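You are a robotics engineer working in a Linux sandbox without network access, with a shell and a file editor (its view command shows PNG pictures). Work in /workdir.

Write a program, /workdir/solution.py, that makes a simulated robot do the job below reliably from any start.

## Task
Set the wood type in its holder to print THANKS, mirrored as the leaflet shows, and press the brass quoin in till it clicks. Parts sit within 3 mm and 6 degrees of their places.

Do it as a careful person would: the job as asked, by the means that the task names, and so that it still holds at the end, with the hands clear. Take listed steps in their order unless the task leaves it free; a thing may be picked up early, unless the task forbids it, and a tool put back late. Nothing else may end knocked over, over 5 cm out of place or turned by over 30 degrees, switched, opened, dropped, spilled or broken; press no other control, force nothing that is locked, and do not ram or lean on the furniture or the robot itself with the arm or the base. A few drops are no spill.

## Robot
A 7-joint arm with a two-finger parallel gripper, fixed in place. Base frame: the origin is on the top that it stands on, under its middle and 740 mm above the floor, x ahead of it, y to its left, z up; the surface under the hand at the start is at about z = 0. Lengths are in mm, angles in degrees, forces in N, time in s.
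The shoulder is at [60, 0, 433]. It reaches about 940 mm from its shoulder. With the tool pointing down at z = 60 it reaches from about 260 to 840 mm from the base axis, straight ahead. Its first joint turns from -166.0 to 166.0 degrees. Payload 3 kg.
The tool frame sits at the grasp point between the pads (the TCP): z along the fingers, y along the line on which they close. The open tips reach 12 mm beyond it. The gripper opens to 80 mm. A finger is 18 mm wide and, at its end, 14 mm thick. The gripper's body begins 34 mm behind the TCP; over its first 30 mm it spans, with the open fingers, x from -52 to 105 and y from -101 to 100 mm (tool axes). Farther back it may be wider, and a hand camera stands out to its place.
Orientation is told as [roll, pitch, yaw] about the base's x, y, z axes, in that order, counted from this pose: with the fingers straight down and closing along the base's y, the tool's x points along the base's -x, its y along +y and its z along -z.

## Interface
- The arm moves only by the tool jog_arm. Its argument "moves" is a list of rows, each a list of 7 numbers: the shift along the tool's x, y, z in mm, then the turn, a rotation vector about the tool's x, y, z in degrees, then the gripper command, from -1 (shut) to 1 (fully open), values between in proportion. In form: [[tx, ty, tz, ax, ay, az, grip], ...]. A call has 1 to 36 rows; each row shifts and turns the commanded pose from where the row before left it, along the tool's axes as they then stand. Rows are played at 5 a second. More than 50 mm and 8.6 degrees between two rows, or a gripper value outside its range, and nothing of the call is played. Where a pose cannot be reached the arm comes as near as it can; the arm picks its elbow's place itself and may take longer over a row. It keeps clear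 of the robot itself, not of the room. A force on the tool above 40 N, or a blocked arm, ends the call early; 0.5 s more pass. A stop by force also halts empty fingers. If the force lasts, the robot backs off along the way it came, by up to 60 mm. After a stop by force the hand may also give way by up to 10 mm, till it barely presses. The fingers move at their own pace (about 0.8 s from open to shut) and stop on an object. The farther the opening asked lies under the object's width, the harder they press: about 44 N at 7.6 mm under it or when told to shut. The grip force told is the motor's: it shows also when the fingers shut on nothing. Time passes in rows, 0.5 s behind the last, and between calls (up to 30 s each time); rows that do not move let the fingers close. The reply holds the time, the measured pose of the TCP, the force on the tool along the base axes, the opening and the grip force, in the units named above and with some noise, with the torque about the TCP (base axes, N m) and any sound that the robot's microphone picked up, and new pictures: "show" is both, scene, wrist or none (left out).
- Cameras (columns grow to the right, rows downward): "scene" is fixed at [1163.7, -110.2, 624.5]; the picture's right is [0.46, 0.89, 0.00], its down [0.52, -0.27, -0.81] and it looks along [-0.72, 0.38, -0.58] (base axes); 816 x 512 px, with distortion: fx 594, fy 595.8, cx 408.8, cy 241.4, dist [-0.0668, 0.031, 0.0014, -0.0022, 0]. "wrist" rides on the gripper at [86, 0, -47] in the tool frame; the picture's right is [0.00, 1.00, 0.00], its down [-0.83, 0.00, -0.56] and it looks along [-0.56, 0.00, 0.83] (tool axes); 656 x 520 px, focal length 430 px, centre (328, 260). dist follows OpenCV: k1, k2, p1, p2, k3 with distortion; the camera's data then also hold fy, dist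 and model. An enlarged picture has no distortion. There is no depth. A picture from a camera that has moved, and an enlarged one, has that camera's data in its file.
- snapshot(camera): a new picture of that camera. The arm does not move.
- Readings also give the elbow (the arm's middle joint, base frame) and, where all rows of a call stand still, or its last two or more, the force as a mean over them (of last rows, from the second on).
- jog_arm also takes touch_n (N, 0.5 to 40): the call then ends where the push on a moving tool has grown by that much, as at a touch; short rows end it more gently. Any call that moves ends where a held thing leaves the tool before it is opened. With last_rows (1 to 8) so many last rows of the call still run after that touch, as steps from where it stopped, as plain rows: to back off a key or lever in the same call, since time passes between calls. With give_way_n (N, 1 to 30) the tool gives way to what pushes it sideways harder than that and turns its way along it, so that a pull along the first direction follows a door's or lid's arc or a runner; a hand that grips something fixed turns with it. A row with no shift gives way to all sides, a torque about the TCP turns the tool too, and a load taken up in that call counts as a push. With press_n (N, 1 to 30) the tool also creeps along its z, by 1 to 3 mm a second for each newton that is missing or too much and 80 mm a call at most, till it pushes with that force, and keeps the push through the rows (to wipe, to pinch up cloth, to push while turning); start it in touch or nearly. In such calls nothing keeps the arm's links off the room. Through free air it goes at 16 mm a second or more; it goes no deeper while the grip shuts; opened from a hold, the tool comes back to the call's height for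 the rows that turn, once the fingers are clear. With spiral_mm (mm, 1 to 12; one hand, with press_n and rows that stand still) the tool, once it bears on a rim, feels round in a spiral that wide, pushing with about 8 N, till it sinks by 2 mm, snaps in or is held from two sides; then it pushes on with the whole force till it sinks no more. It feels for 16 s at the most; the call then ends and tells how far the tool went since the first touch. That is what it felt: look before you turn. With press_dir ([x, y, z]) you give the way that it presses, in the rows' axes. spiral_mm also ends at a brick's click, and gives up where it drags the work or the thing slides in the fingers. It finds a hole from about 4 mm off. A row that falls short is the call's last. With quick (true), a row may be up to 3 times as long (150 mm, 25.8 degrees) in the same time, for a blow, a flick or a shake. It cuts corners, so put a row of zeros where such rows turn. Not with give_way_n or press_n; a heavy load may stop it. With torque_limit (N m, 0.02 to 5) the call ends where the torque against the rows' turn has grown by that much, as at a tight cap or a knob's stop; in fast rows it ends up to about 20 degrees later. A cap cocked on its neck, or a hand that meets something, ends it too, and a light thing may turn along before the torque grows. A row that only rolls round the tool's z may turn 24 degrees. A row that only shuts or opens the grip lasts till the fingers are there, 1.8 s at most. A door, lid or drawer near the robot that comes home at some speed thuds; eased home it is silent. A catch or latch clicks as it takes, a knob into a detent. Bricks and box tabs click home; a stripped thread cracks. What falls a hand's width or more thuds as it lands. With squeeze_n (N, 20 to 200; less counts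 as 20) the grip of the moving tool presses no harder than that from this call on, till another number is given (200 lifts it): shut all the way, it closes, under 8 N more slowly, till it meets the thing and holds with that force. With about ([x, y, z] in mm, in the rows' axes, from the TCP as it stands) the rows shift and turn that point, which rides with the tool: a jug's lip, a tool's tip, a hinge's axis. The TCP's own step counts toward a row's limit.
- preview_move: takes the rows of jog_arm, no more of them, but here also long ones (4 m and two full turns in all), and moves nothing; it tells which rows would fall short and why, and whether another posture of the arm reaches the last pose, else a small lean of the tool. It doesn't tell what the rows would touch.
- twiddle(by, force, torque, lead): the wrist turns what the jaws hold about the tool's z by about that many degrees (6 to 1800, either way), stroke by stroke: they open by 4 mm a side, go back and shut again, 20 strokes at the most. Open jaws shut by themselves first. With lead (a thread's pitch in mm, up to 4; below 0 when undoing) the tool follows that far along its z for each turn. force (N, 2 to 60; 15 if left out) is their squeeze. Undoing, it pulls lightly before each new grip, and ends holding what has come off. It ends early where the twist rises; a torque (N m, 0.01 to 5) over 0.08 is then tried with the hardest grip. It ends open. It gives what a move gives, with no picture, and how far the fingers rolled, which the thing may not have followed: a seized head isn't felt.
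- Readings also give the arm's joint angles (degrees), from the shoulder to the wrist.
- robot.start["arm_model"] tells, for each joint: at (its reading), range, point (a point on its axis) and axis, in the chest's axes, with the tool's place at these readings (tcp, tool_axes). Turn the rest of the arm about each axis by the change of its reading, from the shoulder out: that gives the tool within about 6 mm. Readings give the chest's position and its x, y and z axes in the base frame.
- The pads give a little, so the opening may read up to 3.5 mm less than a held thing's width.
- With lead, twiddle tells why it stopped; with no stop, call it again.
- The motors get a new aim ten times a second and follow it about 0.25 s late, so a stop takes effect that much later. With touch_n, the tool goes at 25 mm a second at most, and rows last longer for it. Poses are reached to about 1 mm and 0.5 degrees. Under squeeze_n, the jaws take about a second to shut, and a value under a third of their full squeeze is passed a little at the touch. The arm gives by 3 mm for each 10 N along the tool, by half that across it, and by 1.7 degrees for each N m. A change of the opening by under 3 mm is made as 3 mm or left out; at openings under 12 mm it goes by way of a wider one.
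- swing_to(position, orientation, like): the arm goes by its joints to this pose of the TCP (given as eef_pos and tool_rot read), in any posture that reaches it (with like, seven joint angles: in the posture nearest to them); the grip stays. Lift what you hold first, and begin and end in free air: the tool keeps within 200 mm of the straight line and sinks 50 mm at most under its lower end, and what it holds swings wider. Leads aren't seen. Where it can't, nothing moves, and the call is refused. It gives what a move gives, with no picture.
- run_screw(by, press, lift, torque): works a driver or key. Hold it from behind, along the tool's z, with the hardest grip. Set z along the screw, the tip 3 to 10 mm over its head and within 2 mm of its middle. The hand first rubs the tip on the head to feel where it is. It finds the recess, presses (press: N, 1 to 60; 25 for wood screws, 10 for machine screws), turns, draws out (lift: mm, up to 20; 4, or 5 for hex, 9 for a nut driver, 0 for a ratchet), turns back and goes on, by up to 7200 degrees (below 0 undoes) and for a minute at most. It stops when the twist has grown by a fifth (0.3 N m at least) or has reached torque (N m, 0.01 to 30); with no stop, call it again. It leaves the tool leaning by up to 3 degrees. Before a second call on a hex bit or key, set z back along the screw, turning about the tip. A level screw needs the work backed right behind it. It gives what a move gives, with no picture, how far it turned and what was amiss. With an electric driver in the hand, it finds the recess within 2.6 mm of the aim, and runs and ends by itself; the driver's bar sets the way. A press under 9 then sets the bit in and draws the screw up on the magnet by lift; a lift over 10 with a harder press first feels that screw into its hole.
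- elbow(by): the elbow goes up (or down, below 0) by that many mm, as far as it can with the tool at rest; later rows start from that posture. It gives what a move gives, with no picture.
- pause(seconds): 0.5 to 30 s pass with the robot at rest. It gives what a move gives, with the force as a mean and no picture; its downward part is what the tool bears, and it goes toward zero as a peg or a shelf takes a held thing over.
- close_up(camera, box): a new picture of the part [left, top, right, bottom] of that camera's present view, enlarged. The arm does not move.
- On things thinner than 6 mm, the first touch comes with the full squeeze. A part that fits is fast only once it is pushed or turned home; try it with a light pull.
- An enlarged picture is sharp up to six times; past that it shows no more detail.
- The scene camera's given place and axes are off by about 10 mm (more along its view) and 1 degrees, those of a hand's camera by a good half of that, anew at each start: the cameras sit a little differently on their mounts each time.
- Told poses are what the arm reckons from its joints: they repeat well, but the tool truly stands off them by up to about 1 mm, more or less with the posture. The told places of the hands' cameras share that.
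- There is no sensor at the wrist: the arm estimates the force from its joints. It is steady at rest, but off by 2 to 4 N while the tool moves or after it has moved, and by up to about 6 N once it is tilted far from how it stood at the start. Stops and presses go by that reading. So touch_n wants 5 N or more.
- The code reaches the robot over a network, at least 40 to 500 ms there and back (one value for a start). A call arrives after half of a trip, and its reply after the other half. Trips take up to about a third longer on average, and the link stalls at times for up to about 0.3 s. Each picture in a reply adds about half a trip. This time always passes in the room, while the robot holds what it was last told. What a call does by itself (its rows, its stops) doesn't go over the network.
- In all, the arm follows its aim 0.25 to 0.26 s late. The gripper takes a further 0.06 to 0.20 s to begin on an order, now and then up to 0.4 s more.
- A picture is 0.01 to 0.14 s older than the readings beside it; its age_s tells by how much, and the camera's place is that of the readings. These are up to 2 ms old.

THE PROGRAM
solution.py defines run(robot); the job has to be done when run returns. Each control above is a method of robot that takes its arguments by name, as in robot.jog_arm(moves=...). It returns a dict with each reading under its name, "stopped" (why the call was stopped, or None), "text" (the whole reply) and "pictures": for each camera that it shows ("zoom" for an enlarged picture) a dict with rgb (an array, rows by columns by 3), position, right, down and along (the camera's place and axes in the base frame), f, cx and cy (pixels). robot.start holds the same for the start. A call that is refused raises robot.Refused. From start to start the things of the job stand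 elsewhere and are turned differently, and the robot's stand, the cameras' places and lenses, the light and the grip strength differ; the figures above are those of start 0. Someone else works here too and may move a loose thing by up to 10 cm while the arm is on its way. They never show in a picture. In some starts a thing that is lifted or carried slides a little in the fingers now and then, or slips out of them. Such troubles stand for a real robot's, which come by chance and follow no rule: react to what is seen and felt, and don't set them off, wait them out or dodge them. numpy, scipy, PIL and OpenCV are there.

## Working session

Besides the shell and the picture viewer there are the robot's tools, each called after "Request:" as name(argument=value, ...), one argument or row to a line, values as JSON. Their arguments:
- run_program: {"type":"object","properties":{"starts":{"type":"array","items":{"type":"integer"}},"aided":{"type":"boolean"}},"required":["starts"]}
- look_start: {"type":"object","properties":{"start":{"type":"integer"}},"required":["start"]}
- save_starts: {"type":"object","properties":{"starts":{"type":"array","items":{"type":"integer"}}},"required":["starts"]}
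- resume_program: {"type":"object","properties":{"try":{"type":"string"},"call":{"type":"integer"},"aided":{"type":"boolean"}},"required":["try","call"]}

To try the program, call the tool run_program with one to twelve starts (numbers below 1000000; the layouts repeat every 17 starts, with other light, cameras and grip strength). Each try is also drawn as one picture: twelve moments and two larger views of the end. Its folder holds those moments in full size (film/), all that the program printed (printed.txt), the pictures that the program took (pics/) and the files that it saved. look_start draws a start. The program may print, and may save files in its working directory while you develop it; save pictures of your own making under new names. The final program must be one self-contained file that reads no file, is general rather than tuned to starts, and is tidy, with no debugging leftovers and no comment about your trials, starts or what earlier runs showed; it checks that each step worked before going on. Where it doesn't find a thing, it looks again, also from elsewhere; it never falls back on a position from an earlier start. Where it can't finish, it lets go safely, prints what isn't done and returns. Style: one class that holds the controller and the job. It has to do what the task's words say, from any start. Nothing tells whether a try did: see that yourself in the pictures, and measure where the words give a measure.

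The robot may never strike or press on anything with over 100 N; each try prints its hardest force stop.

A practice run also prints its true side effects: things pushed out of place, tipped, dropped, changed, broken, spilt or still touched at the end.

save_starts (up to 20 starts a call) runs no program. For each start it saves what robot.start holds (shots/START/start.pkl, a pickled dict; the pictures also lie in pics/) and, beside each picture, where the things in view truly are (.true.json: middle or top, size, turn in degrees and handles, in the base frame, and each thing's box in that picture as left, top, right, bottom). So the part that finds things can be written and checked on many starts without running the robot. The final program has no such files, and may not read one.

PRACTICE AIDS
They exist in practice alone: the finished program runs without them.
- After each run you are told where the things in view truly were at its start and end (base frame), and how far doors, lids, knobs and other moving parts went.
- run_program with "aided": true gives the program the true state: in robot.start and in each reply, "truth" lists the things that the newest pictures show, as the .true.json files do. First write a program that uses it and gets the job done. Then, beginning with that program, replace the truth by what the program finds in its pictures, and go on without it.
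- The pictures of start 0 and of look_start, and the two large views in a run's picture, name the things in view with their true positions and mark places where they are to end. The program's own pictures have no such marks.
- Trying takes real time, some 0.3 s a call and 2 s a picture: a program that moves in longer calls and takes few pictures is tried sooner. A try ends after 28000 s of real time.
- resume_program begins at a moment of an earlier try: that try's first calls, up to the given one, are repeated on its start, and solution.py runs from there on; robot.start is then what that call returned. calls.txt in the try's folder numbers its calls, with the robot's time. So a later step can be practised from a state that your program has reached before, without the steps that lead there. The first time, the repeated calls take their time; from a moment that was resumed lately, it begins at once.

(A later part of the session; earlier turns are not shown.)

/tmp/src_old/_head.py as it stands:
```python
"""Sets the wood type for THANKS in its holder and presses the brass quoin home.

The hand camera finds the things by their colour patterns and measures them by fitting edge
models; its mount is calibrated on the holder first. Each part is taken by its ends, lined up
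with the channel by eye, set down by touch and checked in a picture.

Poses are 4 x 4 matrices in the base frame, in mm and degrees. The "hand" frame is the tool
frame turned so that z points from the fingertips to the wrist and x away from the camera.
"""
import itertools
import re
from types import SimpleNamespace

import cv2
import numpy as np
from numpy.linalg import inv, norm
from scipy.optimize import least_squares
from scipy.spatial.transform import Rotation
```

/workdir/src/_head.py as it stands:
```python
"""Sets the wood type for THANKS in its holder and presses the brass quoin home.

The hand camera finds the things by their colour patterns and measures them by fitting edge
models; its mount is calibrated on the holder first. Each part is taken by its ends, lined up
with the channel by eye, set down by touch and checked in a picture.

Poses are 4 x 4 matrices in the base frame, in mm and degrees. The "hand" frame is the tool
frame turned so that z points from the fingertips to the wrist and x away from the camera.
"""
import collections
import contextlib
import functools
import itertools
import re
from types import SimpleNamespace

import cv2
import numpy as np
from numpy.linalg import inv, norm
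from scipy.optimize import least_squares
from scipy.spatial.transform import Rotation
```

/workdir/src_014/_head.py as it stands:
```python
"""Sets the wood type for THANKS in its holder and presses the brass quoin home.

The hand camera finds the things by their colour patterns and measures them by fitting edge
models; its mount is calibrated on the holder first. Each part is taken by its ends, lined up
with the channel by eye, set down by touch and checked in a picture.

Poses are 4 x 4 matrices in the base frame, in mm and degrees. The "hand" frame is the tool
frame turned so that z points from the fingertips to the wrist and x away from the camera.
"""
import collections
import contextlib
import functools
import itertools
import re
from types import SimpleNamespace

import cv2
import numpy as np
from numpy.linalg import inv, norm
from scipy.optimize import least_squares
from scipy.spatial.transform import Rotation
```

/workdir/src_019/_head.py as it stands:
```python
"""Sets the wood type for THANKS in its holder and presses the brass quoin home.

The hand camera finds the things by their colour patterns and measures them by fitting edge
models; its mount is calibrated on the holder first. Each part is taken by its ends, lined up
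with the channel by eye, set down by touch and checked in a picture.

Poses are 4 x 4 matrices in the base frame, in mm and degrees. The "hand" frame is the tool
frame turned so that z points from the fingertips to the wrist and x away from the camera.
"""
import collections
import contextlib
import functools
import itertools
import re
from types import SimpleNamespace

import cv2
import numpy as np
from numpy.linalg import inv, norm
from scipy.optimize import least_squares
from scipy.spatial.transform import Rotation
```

Request:
run_program(
  starts=[306,307,308,312,313,315,317,321,322,309],
)

```text
start 306: the program ran to its end; ended at 624 s after 412 calls; force stops 0; side effects: none; picture: runs/025_start306/film.png
truly, at the start (base frame, mm): iron type holder middle [533.0, 275.0, 11.0], turned -90.0 degrees; letter t block middle [291.0, 242.0, 18.0], turned 36.0 degrees; letter h block middle [718.0, 191.0, 18.0], turned 10.0 degrees; letter a block middle [249.0, 316.0, 18.0], turned 25.0 degrees; letter n block middle [184.0, 280.0, 18.0], turned 35.0 degrees; letter k block middle [712.0, 279.0, 18.0], turned 3.0 degrees; letter s block middle [813.0, 204.0, 18.0], turned 5.0 degrees; brass quoin middle [762.0, 228.0, 17.0], turned 8.0 degrees
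truly, at the end (base frame, mm): iron type holder middle [533.0, 275.0, 11.0], turned -90.0 degrees; letter t block middle [533.0, 198.0, 24.0], turned -90.0 degrees; letter h block middle [532.0, 224.0, 24.0], turned 90.0 degrees; letter a block middle [533.0, 253.0, 24.0], turned -90.0 degrees; letter n block middle [533.0, 282.0, 24.0], turned -90.0 degrees; letter k block middle [533.0, 309.0, 24.0], turned -90.0 degrees; letter s block middle [534.0, 335.0, 24.0], turned -90.0 degrees; brass quoin middle [534.0, 356.0, 23.0], turned 90.0 degrees; wood type leaflet middle [496.0, 550.0, 133.0], turned 5.0 degrees; quoin tray middle [760.0, 239.0, 8.0], turned 8.0 degrees; letter y block middle [794.0, 290.0, 18.0], turned 11.0 degrees; wood type tray middle [240.0, 261.0, 8.0], turned 31.0 degrees; letter e block middle [226.0, 206.0, 18.0], turned 28.0 degrees
drop T tray
Setback: the T is not in the fingers any more.
Setback: the A is not in the fingers any more.
drop N way
Setback: the N is not in the fingers any more.
Setback: the N is not where it was.
Setback: the S has not gone into the channel.
Setback: the S does not sit right in the fingers.
drop quoin way
Setback: the quoin is not in the fingers any more.
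THANKS is set and the quoin has clicked.

start 307: the program ran to its end; ended at 770 s after 508 calls; force stops 0; side effects: none; picture: runs/025_start307/film.png
truly, at the start (base frame, mm): iron type holder middle [509.0, -169.0, 11.0], turned -102.0 degrees; letter t block middle [331.0, -75.0, 18.0], turned -13.0 degrees; letter h block middle [623.0, -407.0, 18.0], turned -31.0 degrees; letter a block middle [360.0, 5.0, 18.0], turned -24.0 degrees; letter n block middle [290.0, 31.0, 18.0], turned -14.0 degrees; letter k block middle [676.0, -337.0, 18.0], turned -38.0 degrees; letter s block middle [703.0, -459.0, 18.0], turned -36.0 degrees; brass quoin middle [680.0, -408.0, 17.0], turned -33.0 degrees; wood type leaflet middle [698.0, -15.0, 133.0], turned -40.0 degrees; wood type tray middle [312.0, -23.0, 8.0], turned -18.0 degrees; letter e block middle [262.0, -49.0, 18.0], turned -21.0 degrees; quoin tray middle [686.0, -398.0, 8.0], turned -33.0 degrees
truly, at the end (base frame, mm): iron type holder middle [509.0, -169.0, 11.0], turned -102.0 degrees; letter t block middle [494.0, -244.0, 24.0], turned -102.0 degrees; letter h block middle [499.0, -218.0, 24.0], turned -102.0 degrees; letter a block middle [505.0, -190.0, 24.0], turned -102.0 degrees; letter n block middle [510.0, -162.0, 24.0], turned -102.0 degrees; letter k block middle [516.0, -135.0, 24.0], turned -102.0 degrees; letter s block middle [521.0, -110.0, 24.0], turned 79.0 degrees; brass quoin middle [526.0, -89.0, 23.0], turned -102.0 degrees; wood type leaflet middle [698.0, -15.0, 133.0], turned -40.0 degrees; wood type tray middle [312.0, -23.0, 8.0], turned -18.0 degrees; letter e block middle [262.0, -49.0, 18.0], turned -21.0 degrees; quoin tray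 middle [686.0, -398.0, 8.0], turned -33.0 degrees; letter y block middle [745.0, -381.0, 18.0], turned -30.0 degrees
drop T holder
Setback: the T is not in the fingers any more.
Setback: the A has not gone into the channel.
Setback: the N has not gone into the channel.
Setback: the K has not gone into the channel.
Setback: the K has not gone into the channel.
drop S holder
Setback: the S is not in the fingers any more.
Setback: the S has not gone into the channel.
Setback: the S has not gone into the channel.
drop quoin tray
Setback: the quoin is not in the fingers any more.
THANKS is set and the quoin has clicked.

start 308: the program ran to its end; ended at 876 s after 461 calls; force stops 0; side effects: none; picture: runs/025_start308/film.png
truly, at the start (base frame, mm): iron type holder middle [501.0, -200.0, 11.0], turned 28.0 degrees; letter t block middle [387.0, -71.0, 18.0], turned -17.0 degrees; letter h block middle [606.0, -322.0, 18.0], turned -46.0 degrees; letter a block middle [420.0, 7.0, 18.0], turned -28.0 degrees; letter n block middle [352.0, 38.0, 18.0], turned -18.0 degrees; letter k block middle [674.0, -268.0, 18.0], turned -53.0 degrees; letter s block middle [670.0, -393.0, 18.0], turned -51.0 degrees; brass quoin middle [660.0, -338.0, 17.0], turned -48.0 degrees; wood type leaflet middle [651.0, 57.0, 133.0], turned -44.0 degrees; wood type tray middle [371.0, -18.0, 8.0], turned -22.0 degrees; letter e block middle [319.0, -41.0, 18.0], turned -25.0 degrees; quoin tray middle [669.0, -330.0, 8.0], turned -48.0 degrees; letter y block middle [730.0, -328.0, 18.0], turned -45.0 degrees
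truly, at the end (base frame, mm): iron type holder middle [501.0, -200.0, 11.0], turned 28.0 degrees; letter t block middle [569.0, -164.0, 24.0], turned 28.0 degrees; letter h block middle [546.0, -176.0, 24.0], turned 28.0 degrees; letter a block middle [520.0, -189.0, 24.0], turned 28.0 degrees; letter n block middle [495.0, -203.0, 24.0], turned 28.0 degrees; letter k block middle [470.0, -216.0, 24.0], turned 28.0 degrees; letter s block middle [448.0, -227.0, 24.0], turned 28.0 degrees; brass quoin middle [429.0, -237.0, 23.0], turned 28.0 degrees; quoin tray middle [669.0, -330.0, 8.0], turned -48.0 degrees; wood type leaflet middle [651.0, 57.0, 133.0], turned -44.0 degrees; letter y block middle [730.0, -328.0, 18.0], turned -45.0 degrees; wood type tray middle [371.0, -18.0, 8.0], turned -22.0 degrees; letter e block middle [318.0, -41.0, 18.0], turned -21.0 degrees
drop T holder
Setback: the T is not in the fingers any more.
drop N early
Setback: the N is not in the fingers any more.
drop quoin way
Setback: the quoin is not in the fingers any more.
THANKS is set and the quoin has clicked.

start 312: the program ran to its end; ended at 821 s after 612 calls; force stops 0; side effects: none; picture: runs/025_start312/film.png
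truly, at the start (base frame, mm): iron type holder middle [512.0, 268.0, 11.0], turned -69.0 degrees; letter t block middle [336.0, 257.0, 18.0], turned 27.0 degrees; letter h block middle [685.0, 201.0, 18.0], turned 11.0 degrees; letter a block middle [307.0, 336.0, 18.0], turned 16.0 degrees; letter n block middle [237.0, 312.0, 18.0], turned 26.0 degrees; letter k block middle [677.0, 288.0, 18.0], turned 4.0 degrees; letter s block middle [779.0, 216.0, 18.0], turned 6.0 degrees; brass quoin middle [727.0, 238.0, 17.0], turned 9.0 degrees; wood type leaflet middle [479.0, 540.0, 133.0], turned 1.0 degrees; wood type tray middle [289.0, 284.0, 8.0], turned 22.0 degrees; letter e block middle [266.0, 232.0, 18.0], turned 19.0 degrees
truly, at the end (base frame, mm): iron type holder middle [512.0, 268.0, 11.0], turned -69.0 degrees; letter t block middle [539.0, 196.0, 24.0], turned -69.0 degrees; letter h block middle [530.0, 221.0, 24.0], turned -69.0 degrees; letter a block middle [520.0, 247.0, 24.0], turned -69.0 degrees; letter n block middle [509.0, 274.0, 24.0], turned 111.0 degrees; letter k block middle [500.0, 300.0, 24.0], turned -69.0 degrees; letter s block middle [491.0, 324.0, 24.0], turned -69.0 degrees; brass quoin middle [483.0, 344.0, 23.0], turned -69.0 degrees; quoin tray middle [725.0, 250.0, 8.0], turned 9.0 degrees; letter y block middle [757.0, 302.0, 18.0], turned 12.0 degrees; wood type tray middle [289.0, 284.0, 8.0], turned 22.0 degrees; wood type leaflet middle [479.0, 540.0, 133.0], turned 1.0 degrees
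drop A early
Setback: the A is not in the fingers any more.
drop K early
Setback: the K is not in the fingers any more.
drop quoin early
Setback: the quoin is not in the fingers any more.
Setback: the quoin is not in the fingers any more.
Setback: the quoin is nowhere to be seen.
THANKS is set and the quoin has clicked.

start 313: the program ran to its end; ended at 784 s after 432 calls; force stops 0; side effects: none; picture: runs/025_start313/film.png
truly, at the start (base frame, mm): iron type holder middle [597.0, -159.0, 11.0], turned -150.0 degrees; letter t block middle [338.0, -75.0, 18.0], turned -32.0 degrees; letter h block middle [668.0, -368.0, 18.0], turned -43.0 degrees; letter a block middle [391.0, -8.0, 18.0], turned -43.0 degrees; letter n block middle [333.0, 39.0, 18.0], turned -33.0 degrees; letter k block middle [734.0, -311.0, 18.0], turned -50.0 degrees; letter s block middle [736.0, -436.0, 18.0], turned -48.0 degrees; brass quoin middle [723.0, -381.0, 17.0], turned -45.0 degrees
truly, at the end (base frame, mm): iron type holder middle [597.0, -160.0, 11.0], turned -150.0 degrees; letter t block middle [531.0, -198.0, 24.0], turned -150.0 degrees; letter h block middle [553.0, -185.0, 24.0], turned 30.0 degrees; letter a block middle [578.0, -171.0, 24.0], turned -150.0 degrees; letter n block middle [603.0, -156.0, 24.0], turned -150.0 degrees; letter k block middle [627.0, -142.0, 24.0], turned -150.0 degrees; letter s block middle [649.0, -130.0, 24.0], turned -150.0 degrees; brass quoin middle [668.0, -119.0, 23.0], turned -150.0 degrees; wood type leaflet middle [742.0, 49.0, 133.0], turned -43.0 degrees; quoin tray middle [732.0, -373.0, 8.0], turned -45.0 degrees; letter y block middle [793.0, -369.0, 18.0], turned -42.0 degrees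; wood type tray middle [337.0, -20.0, 8.0], turned -37.0 degrees; letter e block middle [281.0, -28.0, 18.0], turned -40.0 degrees
drop T early
Setback: the T is not in the fingers any more.
drop N early
Setback: the N is not in the fingers any more.
drop quoin early
Setback: the quoin is not in the fingers any more.
THANKS is set and the quoin has clicked.

start 315: the program ran to its end; ended at 586 s after 355 calls; force stops 0; side effects: none; picture: runs/025_start315/film.png
truly, at the start (base frame, mm): iron type holder middle [503.0, 341.0, 11.0], turned -66.0 degrees; letter t block middle [604.0, 532.0, 18.0], turned -127.0 degrees; letter h block middle [354.0, 248.0, 18.0], turned -141.0 degrees; letter a block middle [666.0, 474.0, 18.0], turned -138.0 degrees; letter n block middle [718.0, 526.0, 18.0], turned -128.0 degrees; letter k block middle [402.0, 174.0, 18.0], turned -148.0 degrees; letter s block middle [278.0, 190.0, 18.0], turned -146.0 degrees; brass quoin middle [334.0, 195.0, 17.0], turned -143.0 degrees; wood type leaflet middle [708.0, 200.0, 133.0], turned -130.0 degrees; quoin tray middle [342.0, 185.0, 8.0], turned -143.0 degrees; letter y block middle [337.0, 124.0, 18.0], turned -140.0 degrees; wood type tray middle [659.0, 529.0, 8.0], turned -132.0 degrees; letter e block middle [656.0, 585.0, 18.0], turned -135.0 degrees
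truly, at the end (base frame, mm): iron type holder middle [503.0, 341.0, 11.0], turned -66.0 degrees; letter t block middle [535.0, 271.0, 24.0], turned -66.0 degrees; letter h block middle [524.0, 295.0, 24.0], turned -66.0 degrees; letter a block middle [512.0, 321.0, 24.0], turned -66.0 degrees; letter n block middle [501.0, 347.0, 24.0], turned 114.0 degrees; letter k block middle [489.0, 372.0, 24.0], turned -66.0 degrees; letter s block middle [479.0, 395.0, 24.0], turned -66.0 degrees; brass quoin middle [470.0, 415.0, 23.0], turned -66.0 degrees; wood type tray middle [659.0, 529.0, 8.0], turned -132.0 degrees; quoin tray middle [342.0, 185.0, 8.0], turned -143.0 degrees; wood type leaflet middle [708.0, 200.0, 133.0], turned -130.0 degrees; letter e block middle [656.0, 585.0, 18.0], turned -135.0 degrees
drop N early
Setback: the N is not in the fingers any more.
drop S early
Setback: the S is not in the fingers any more.
drop quoin early
Setback: the quoin is not in the fingers any more.
THANKS is set and the quoin has clicked.

start 317: the program ran to its end; ended at 843 s after 490 calls; force stops 0; side effects: none; picture: runs/025_start317/film.png
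truly, at the start (base frame, mm): iron type holder middle [478.0, 299.0, 11.0], turned -95.0 degrees; letter t block middle [278.0, 183.0, 18.0], turned -28.0 degrees; letter h block middle [690.0, 244.0, 18.0], turned 1.0 degrees; letter a block middle [325.0, 254.0, 18.0], turned -39.0 degrees; letter n block middle [265.0, 296.0, 18.0], turned -29.0 degrees; letter k block middle [698.0, 331.0, 18.0], turned -6.0 degrees; letter s block middle [786.0, 242.0, 18.0], turned -4.0 degrees; brass quoin middle [739.0, 273.0, 17.0], turned -1.0 degrees; letter e block middle [217.0, 226.0, 18.0], turned -36.0 degrees; wood type tray middle [272.0, 238.0, 8.0], turned -33.0 degrees
truly, at the end (base frame, mm): iron type holder middle [478.0, 299.0, 11.0], turned -95.0 degrees; letter t block middle [471.0, 223.0, 24.0], turned -95.0 degrees; letter h block middle [473.0, 249.0, 24.0], turned 85.0 degrees; letter a block middle [476.0, 277.0, 24.0], turned -95.0 degrees; letter n block middle [479.0, 306.0, 24.0], turned -95.0 degrees; letter k block middle [481.0, 333.0, 24.0], turned -95.0 degrees; letter s block middle [484.0, 358.0, 24.0], turned 85.0 degrees; brass quoin middle [486.0, 380.0, 23.0], turned -95.0 degrees; wood type leaflet middle [506.0, 534.0, 133.0], turned -3.0 degrees; wood type tray middle [272.0, 238.0, 8.0], turned -33.0 degrees; quoin tray middle [739.0, 285.0, 8.0], turned -1.0 degrees; letter e block middle [217.0, 226.0, 18.0], turned -36.0 degrees; letter y block middle [780.0, 330.0, 18.0], turned 2.0 degrees
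drop T holder
Setback: the T is not in the fingers any more.
Setback: the T is not in the fingers any more.
drop H holder
Setback: the H is not in the fingers any more.
drop quoin way
Setback: the quoin is not in the fingers any more.
THANKS is set and the quoin has clicked.

start 321: the program ran to its end; ended at 825 s after 561 calls; force stops 0; side effects: none; picture: runs/025_start321/film.png
truly, at the start (base frame, mm): iron type holder middle [540.0, -176.0, 11.0], turned -126.0 degrees; letter t block middle [344.0, -73.0, 18.0], turned -13.0 degrees; letter h block middle [628.0, -339.0, 18.0], turned -36.0 degrees; letter a block middle [372.0, 7.0, 18.0], turned -24.0 degrees; letter n block middle [302.0, 33.0, 18.0], turned -14.0 degrees; letter k block middle [686.0, -274.0, 18.0], turned -43.0 degrees; letter s block middle [703.0, -398.0, 18.0], turned -41.0 degrees; brass quoin middle [684.0, -345.0, 17.0], turned -38.0 degrees; wood type tray middle [325.0, -22.0, 8.0], turned -18.0 degrees; letter e block middle [274.0, -47.0, 18.0], turned -21.0 degrees; wood type leaflet middle [708.0, 43.0, 133.0], turned -53.0 degrees; quoin tray middle [691.0, -336.0, 8.0], turned -38.0 degrees; letter y block middle [751.0, -324.0, 18.0], turned -35.0 degrees
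truly, at the end (base frame, mm): iron type holder middle [540.0, -176.0, 11.0], turned -126.0 degrees; letter t block middle [495.0, -238.0, 24.0], turned -126.0 degrees; letter h block middle [510.0, -217.0, 24.0], turned 54.0 degrees; letter a block middle [527.0, -194.0, 24.0], turned -126.0 degrees; letter n block middle [544.0, -171.0, 24.0], turned 54.0 degrees; letter k block middle [560.0, -149.0, 24.0], turned -126.0 degrees; letter s block middle [575.0, -128.0, 24.0], turned 54.0 degrees; brass quoin middle [587.0, -111.0, 23.0], turned -126.0 degrees; wood type leaflet middle [708.0, 43.0, 133.0], turned -53.0 degrees; quoin tray middle [691.0, -336.0, 8.0], turned -38.0 degrees; letter y block middle [751.0, -324.0, 18.0], turned -35.0 degrees; wood type tray middle [325.0, -22.0, 8.0], turned -18.0 degrees; letter e block middle [274.0, -47.0, 18.0], turned -21.0 degrees
Setback: the T has not gone into the channel.
Setback: the T has not gone into the channel.
Setback: the T is not where it was.
Setback: the T has not gone into the channel.
Setback: the T has not gone into the channel.
drop K early
Setback: the K is not in the fingers any more.
drop S early
Setback: the S is not in the fingers any more.
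Setback: the S has not gone into the channel.
Setback: the S has not gone into the channel.
Setback: the S has not gone into the channel.
drop quoin tray
Setback: the quoin is not in the fingers any more.
THANKS is set and the quoin has clicked.

start 322: the program ran to its end; ended at 580 s after 398 calls; force stops 0; side effects: none; picture: runs/025_start322/film.png
truly, at the start (base frame, mm): iron type holder middle [564.0, 268.0, 11.0], turned -87.0 degrees; letter t block middle [275.0, 221.0, 18.0], turned -17.0 degrees; letter h block middle [696.0, 280.0, 18.0], turned -8.0 degrees; letter a block middle [309.0, 299.0, 18.0], turned -28.0 degrees; letter n block middle [241.0, 330.0, 18.0], turned -18.0 degrees; letter k block middle [717.0, 364.0, 18.0], turned -15.0 degrees; letter s block middle [790.0, 263.0, 18.0], turned -13.0 degrees; brass quoin middle [748.0, 301.0, 17.0], turned -10.0 degrees; wood type leaflet middle [503.0, 554.0, 133.0], turned -1.0 degrees; wood type tray middle [260.0, 274.0, 8.0], turned -22.0 degrees; letter e block middle [208.0, 252.0, 18.0], turned -25.0 degrees; quoin tray middle [751.0, 313.0, 8.0], turned -10.0 degrees
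truly, at the end (base frame, mm): iron type holder middle [564.0, 268.0, 11.0], turned -87.0 degrees; letter t block middle [568.0, 191.0, 24.0], turned -87.0 degrees; letter h block middle [566.0, 217.0, 24.0], turned -87.0 degrees; letter a block middle [565.0, 245.0, 24.0], turned -87.0 degrees; letter n block middle [564.0, 274.0, 24.0], turned 93.0 degrees; letter k block middle [562.0, 301.0, 24.0], turned -87.0 degrees; letter s block middle [562.0, 327.0, 24.0], turned 93.0 degrees; brass quoin middle [560.0, 349.0, 23.0], turned -87.0 degrees; quoin tray middle [751.0, 313.0, 8.0], turned -10.0 degrees; wood type leaflet middle [503.0, 554.0, 133.0], turned -1.0 degrees; letter y block middle [798.0, 351.0, 18.0], turned -7.0 degrees; wood type tray middle [260.0, 274.0, 8.0], turned -22.0 degrees; letter e block middle [208.0, 252.0, 18.0], turned -25.0 degrees
drop N early
Setback: the N is not in the fingers any more.
Setback: the N has not gone into the channel.
Setback: the N has not gone into the channel.
Setback: the K has not gone into the channel.
drop S way
Setback: the S is not in the fingers any more.
drop quoin early
Setback: the quoin is not in the fingers any more.
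THANKS is set and the quoin has clicked.

start 309: the program ran to its end; ended at 653 s after 445 calls; force stops 0; side effects: none; picture: runs/025_start309/film.png
truly, at the start (base frame, mm): iron type holder middle [455.0, 310.0, 11.0], turned -79.0 degrees; letter t block middle [220.0, 182.0, 18.0], turned -5.0 degrees; letter h block middle [671.0, 240.0, 18.0], turned 25.0 degrees; letter a block middle [237.0, 265.0, 18.0], turned -16.0 degrees; letter n block middle [165.0, 281.0, 18.0], turned -6.0 degrees; letter k block middle [642.0, 322.0, 18.0], turned 18.0 degrees; letter s block middle [759.0, 277.0, 18.0], turned 20.0 degrees; brass quoin middle [703.0, 286.0, 17.0], turned 23.0 degrees; wood type leaflet middle [418.0, 545.0, 133.0], turned 0.0 degrees; wood type tray middle [194.0, 230.0, 8.0], turned -10.0 degrees; letter e block middle [148.0, 197.0, 18.0], turned -13.0 degrees
truly, at the end (base frame, mm): iron type holder middle [455.0, 310.0, 11.0], turned -79.0 degrees; letter t block middle [469.0, 235.0, 24.0], turned -79.0 degrees; letter h block middle [465.0, 260.0, 24.0], turned 101.0 degrees; letter a block middle [459.0, 288.0, 24.0], turned -79.0 degrees; letter n block middle [454.0, 317.0, 24.0], turned 101.0 degrees; letter k block middle [449.0, 343.0, 24.0], turned -79.0 degrees; letter s block middle [444.0, 369.0, 24.0], turned 100.0 degrees; brass quoin middle [440.0, 390.0, 23.0], turned 101.0 degrees; wood type leaflet middle [418.0, 545.0, 133.0], turned 0.0 degrees; quoin tray middle [699.0, 297.0, 8.0], turned 23.0 degrees; letter y block middle [717.0, 355.0, 18.0], turned 26.0 degrees; wood type tray middle [194.0, 230.0, 8.0], turned -10.0 degrees; letter e block middle [148.0, 197.0, 18.0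], turned -13.0 degrees
drop H way
Setback: the H is not in the fingers any more.
drop K way
Setback: the K is not in the fingers any more.
drop quoin way
Setback: the quoin is not in the fingers any more.
THANKS is set and the quoin has clicked.
```

```bash
cd /workdir; cat > ins.py <<'E'
import sys,re,glob
for run in sys.argv[1:]:
    print('==',run); cur=None; last=''
    for l in open(f'runs/{run}/log.txt'):
        w=l.split()
        if l.startswith('      .'): last=l; continue
        if ' plan ' in l: name=w[3]; pitch=l.split('[')[1].split(']')[0].split()[4]
        if 'held fit' in l:
            if cur: print(cur)
            q=re.findall(r'\[(.*?)\]',l); cur=f"{w[1]} {name[0]} p{float(pitch):.0f} yaw{last.split('[')[2].split(',')[2].split(']')[0]} held {w[4]} y{q[0].split()[1]}"
        elif cur and 'holder fit' in l and 'hol' not in cur:
            q=re.findall(r'\[(.*?)\]',l)[0].split(); cur+=f" hol {w[4]} y{q[1]} z{q[2]} a{q[5]}"
        elif cur and ' off ' in l:
            q=re.findall(r'\[(.*?)\]',l)[0].split(); off=f" off y{q[1]} a{q[5]}"
        elif cur and (' depth ' in l or ' slid ' in l):
            q=re.findall(r'\[(.*?)\]',l)[0].split(); cur+=off+f" | {'s ' if 'slid' in l else ''}y{q[1]} z{q[2]}"; off=''
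        elif cur and 'SETBACK' in l and 'channel' in l: cur+=' FAIL'
    print(cur)
E
python3 ins.py 025_start307 025_start321 025_start322
```

```text
== 025_start307
p17 T p0 yaw 78.2 held 0.83 y-0.1 hol 0.90 y0.1 z-0.4 a-0.0 off y-0.3 a-0.0 | y-0.5 z1.6 | s y-0.5 z1.9
p20 H p0 yaw -101.6 held 0.84 y0.0 hol 0.81 y-0.1 z-0.1 a-0.0 off y-0.3 a-0.3 | y-0.1 z0.9 | s y-0.2 z1.3
p23 A p0 yaw -101.6 held 0.72 y0.0 hol 0.82 y-0.1 z-0.2 a0.0 off y0.1 a0.2 | y0.3 z7.9 | y0.1 z7.9 FAIL
p24 A p0 yaw -102.1 held 0.76 y0.0 hol 0.81 y-0.3 z-0.0 a-0.0 off y-0.3 a0.1 | y-0.4 z6.9 | y-0.2 z0.7 | s y-0.2 z0.8 | s y-0.3 z1.2
p27 N p15 yaw -101.4 held 0.82 y-0.0 hol 0.91 y0.2 z-0.1 a0.0 off y-0.5 a-0.2 | y-0.0 z6.9 | y-0.0 z6.8 FAIL
p28 N p15 yaw -101.9 held 0.85 y-0.0 hol 0.89 y-0.3 z-0.1 a-0.0 off y0.2 a-0.0 | y-0.3 z-0.2 | s y-0.3 z-0.1
p31 K p0 yaw -101.5 held 0.70 y-0.0 hol 0.84 y0.1 z-0.3 a-0.0 off y-0.1 a-0.1 | y0.2 z7.7 | y0.2 z7.7 FAIL
p32 K p0 yaw -101.9 held 0.62 y0.0 hol 0.84 y0.2 z0.1 a0.0 off y-0.0 a-0.1 | y0.2 z7.5 | y0.2 z7.6 FAIL
p36 K p0 yaw -101.8 held 0.67 y0.1 hol 0.87 y0.0 z-0.1 a-0.0 off y-0.3 a0.1 | y0.6 z6.9 | y0.3 z6.5 | s y-0.2 z6.7
p52 S p0 yaw 78.6 held 0.70 y-0.1 hol 0.81 y-0.2 z-0.1 a-0.0 off y0.1 a-0.1 | y0.3 z7.3 | y0.1 z6.8 FAIL
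p53 S p0 yaw 78.6 held 0.70 y0.1 hol 0.81 y0.2 z-0.1 a-0.0 off y-0.2 a0.2 | y-0.3 z6.5 | y-0.3 z6.6 FAIL
p57 S p0 yaw 78.0 held 0.65 y-0.0 hol 0.85 y-0.1 z0.1 a-0.0 off y-0.1 a-0.3 | y-0.4 z6.4 | y-0.3 z0.1 | s y-0.1 z0.2 | s y-0.2 z0.5
p65 q p0 yaw 78.4 held 0.80 y-0.1 hol 0.78 y-0.3 z0.1 a0.1 off y0.2 a0.2 | y-0.2 z0.6
== 025_start321
p11 T p0 yaw -125.9 held 0.27 y0.2 hol 0.86 y0.0 z-0.1 a0.0 off y0.2 a0.1 | y0.9 z8.8 | y0.8 z8.7 FAIL
p12 T p0 yaw -126.2 held 0.28 y0.1 hol 0.86 y0.1 z0.2 a-0.0 off y-0.1 a0.1 | y0.0 z7.7 | y-0.1 z7.6 FAIL
p19 T p0 yaw 54.0 held 0.72 y-0.2 hol 0.89 y-0.1 z-0.1 a-0.0 off y0.2 a0.0 | y0.0 z7.6 | y0.0 z7.5 FAIL
p20 T p0 yaw 54.0 held 0.74 y0.0 hol 0.88 y0.2 z0.0 a0.1 off y-0.1 a-0.0 | y0.4 z8.0 | y0.4 z7.7 FAIL
p24 T p0 yaw 53.7 held 0.81 y-0.2 hol 0.87 y-0.0 z0.3 a0.0 off y0.4 a0.2 | y-0.2 z6.9 | y-0.4 z0.4 | s y-0.5 z0.6 | s y-0.3 z0.7
p27 H p0 yaw 54.1 held 0.69 y-0.2 hol 0.88 y-0.0 z0.3 a0.0 off y-0.0 a-0.0 | y-0.0 z6.6 | y-0.2 z6.1 | s y0.4 z7.5
p30 A p0 yaw -125.7 held 0.76 y0.2 hol 0.80 y0.1 z0.1 a-0.0 off y0.1 a-0.3 | y-0.2 z5.8 | y-0.0 z-0.3 | s y0.0 z-0.3
p33 N p8 yaw 54.0 held 0.88 y0.2 hol 0.81 y0.0 z0.2 a0.1 off y0.1 a0.0 | y-0.5 z6.2 | y-0.1 z-0.4 | s y-0.2 z-0.3
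p42 K p0 yaw -126.1 held 0.61 y0.2 hol 0.76 y0.0 z0.1 a-0.0 off y-0.2 a-0.0 | y-0.4 z0.5 | s y-0.1 z1.3
p53 S p0 yaw 54.1 held 0.61 y0.1 hol 0.79 y-0.1 z0.2 a0.1 off y-0.1 a0.1 | y-0.1 z7.8 | y-0.4 z7.2 FAIL
p54 S p0 yaw 54.1 held 0.57 y-0.0 hol 0.80 y-0.0 z-0.1 a-0.1 off y0.2 a-0.3 | y0.2 z8.4 | y0.2 z7.9 FAIL
p58 S p0 yaw 54.2 held 0.69 y0.2 hol 0.75 y0.6 z0.4 a0.1 off y-0.3 a-0.4 | y0.2 z7.7 | y-0.0 z7.5 FAIL
p59 S p0 yaw 54.4 held 0.74 y0.0 hol 0.71 y-0.4 z-0.2 a-0.0 off y0.3 a-0.1 | y0.6 z8.0 | y-0.6 z0.8 | s y-0.2 z1.2
p72 q p0 yaw 53.8 held 0.83 y0.1 hol 0.81 y0.5 z0.4 a0.1 off y-0.1 a-0.1 | y0.9 z7.7 | y-0.3 z1.0
== 025_start322
p11 T p0 yaw 92.5 held 0.82 y-0.8 hol 0.88 y-0.4 z-0.1 a-0.2 off y-0.1 a-0.0 | y0.3 z7.5 | y-0.3 z6.5 | s y-0.3 z7.0 | s y0.3 z8.3
p14 H p0 yaw -87.1 held 0.69 y0.7 hol 0.80 y0.5 z-0.1 a-0.2 off y-0.2 a-0.1 | y0.2 z0.8 | s y-0.0 z0.8
p17 A p0 yaw 92.6 held 0.81 y-0.8 hol 0.77 y-0.7 z-0.2 a-0.1 off y0.4 a0.1 | y-0.2 z6.2 | y-0.1 z6.3 | s y-0.1 z6.8
p23 N p0 yaw 92.7 held 0.89 y-0.8 hol 0.86 y-0.9 z-0.2 a-0.1 off y0.2 a0.2 | y0.5 z7.7 | y0.0 z7.1 FAIL
p24 N p0 yaw 92.6 held 0.83 y0.0 hol 0.84 y0.1 z-0.1 a-0.0 off y0.5 a0.1 | y-0.0 z7.1 | y-0.2 z7.3 FAIL
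p28 N p0 yaw 92.6 held 0.91 y0.8 hol 0.86 y-0.2 z-0.3 a-0.2 off y-0.2 a0.2 | y0.2 z8.1 | y-0.5 z0.6 | s y-0.5 z0.7
p31 K p-8 yaw 93.0 held 0.22 y-0.8 hol 0.81 y-0.1 z-0.3 a-0.2 off y0.1 a-0.0 | y0.3 z7.2 | y-0.1 z6.8 FAIL
p32 K p-8 yaw 92.7 held 0.58 y-0.0 hol 0.81 y-0.0 z0.0 a0.0 off y0.0 a-0.4 | y0.3 z6.7 | y-0.4 z0.0 | s y-0.7 z0.0
p38 S p0 yaw 92.5 held 0.63 y-0.8 hol 0.87 y-0.4 z-0.0 a-0.2 off y0.5 a-0.0 | y-0.2 z6.6 | y-0.2 z6.2 | s y-0.6 z7.4
p51 q p0 yaw 92.3 held 0.78 y-0.6 hol 0.84 y-0.6 z0.1 a-0.2 off y-0.4 a-0.1 | y-0.5 z0.5
```

```bash
cd /workdir; ls; wc -l src/*; cat build.py
```

```text
M.pkl
ba.py
build.py
cal0.py
cal1.py
dbg.py
dev.py
ed.py
fit_holder.py
fit_holder2.py
glyph0.py
glyphpose.pkl
ins.py
leaf0.py
lg.sh
lib_head.py
mkres.py
mont.py
pics
quoin0.py
quoin1.py
res.py
runs
shots
solution.py
src
src_014
src_019
start0
stress.py
t.py
t_held.py
t_lay.py
t_mc.py
t_part.py
t_part2.py
t_part3.py
t_plan.py
t_search.py
t_spot.py
t_tip.py
tl.sh
tt.py
x.py
x_plate.py
   21 src/_head.py
   68 src/a_geo.py
   58 src/b_const.py
  209 src/c_shapes.py
  310 src/d_vision.py
   67 src/e_hand.py
  706 src/g_job.py
 1439 total
import glob,sys,re
final='final' in sys.argv
extra=[a for a in sys.argv[1:] if a.endswith('.py')]
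parts=[open(f).read().strip('\n') for f in ['src/_head.py']+sorted(glob.glob('src/[a-z]_*.py'))]
if not final: parts+=[open('dbg.py').read()]+[open(f).read() for f in extra]
s='\n\n\n'.join(parts)+'\n'
if final: s=''.join(l for l in s.splitlines(True) if '#DBG' not in l)
open('solution.py','w').write(s); compile(s,'solution.py','exec'); print(len(s.splitlines()),'lines')
```

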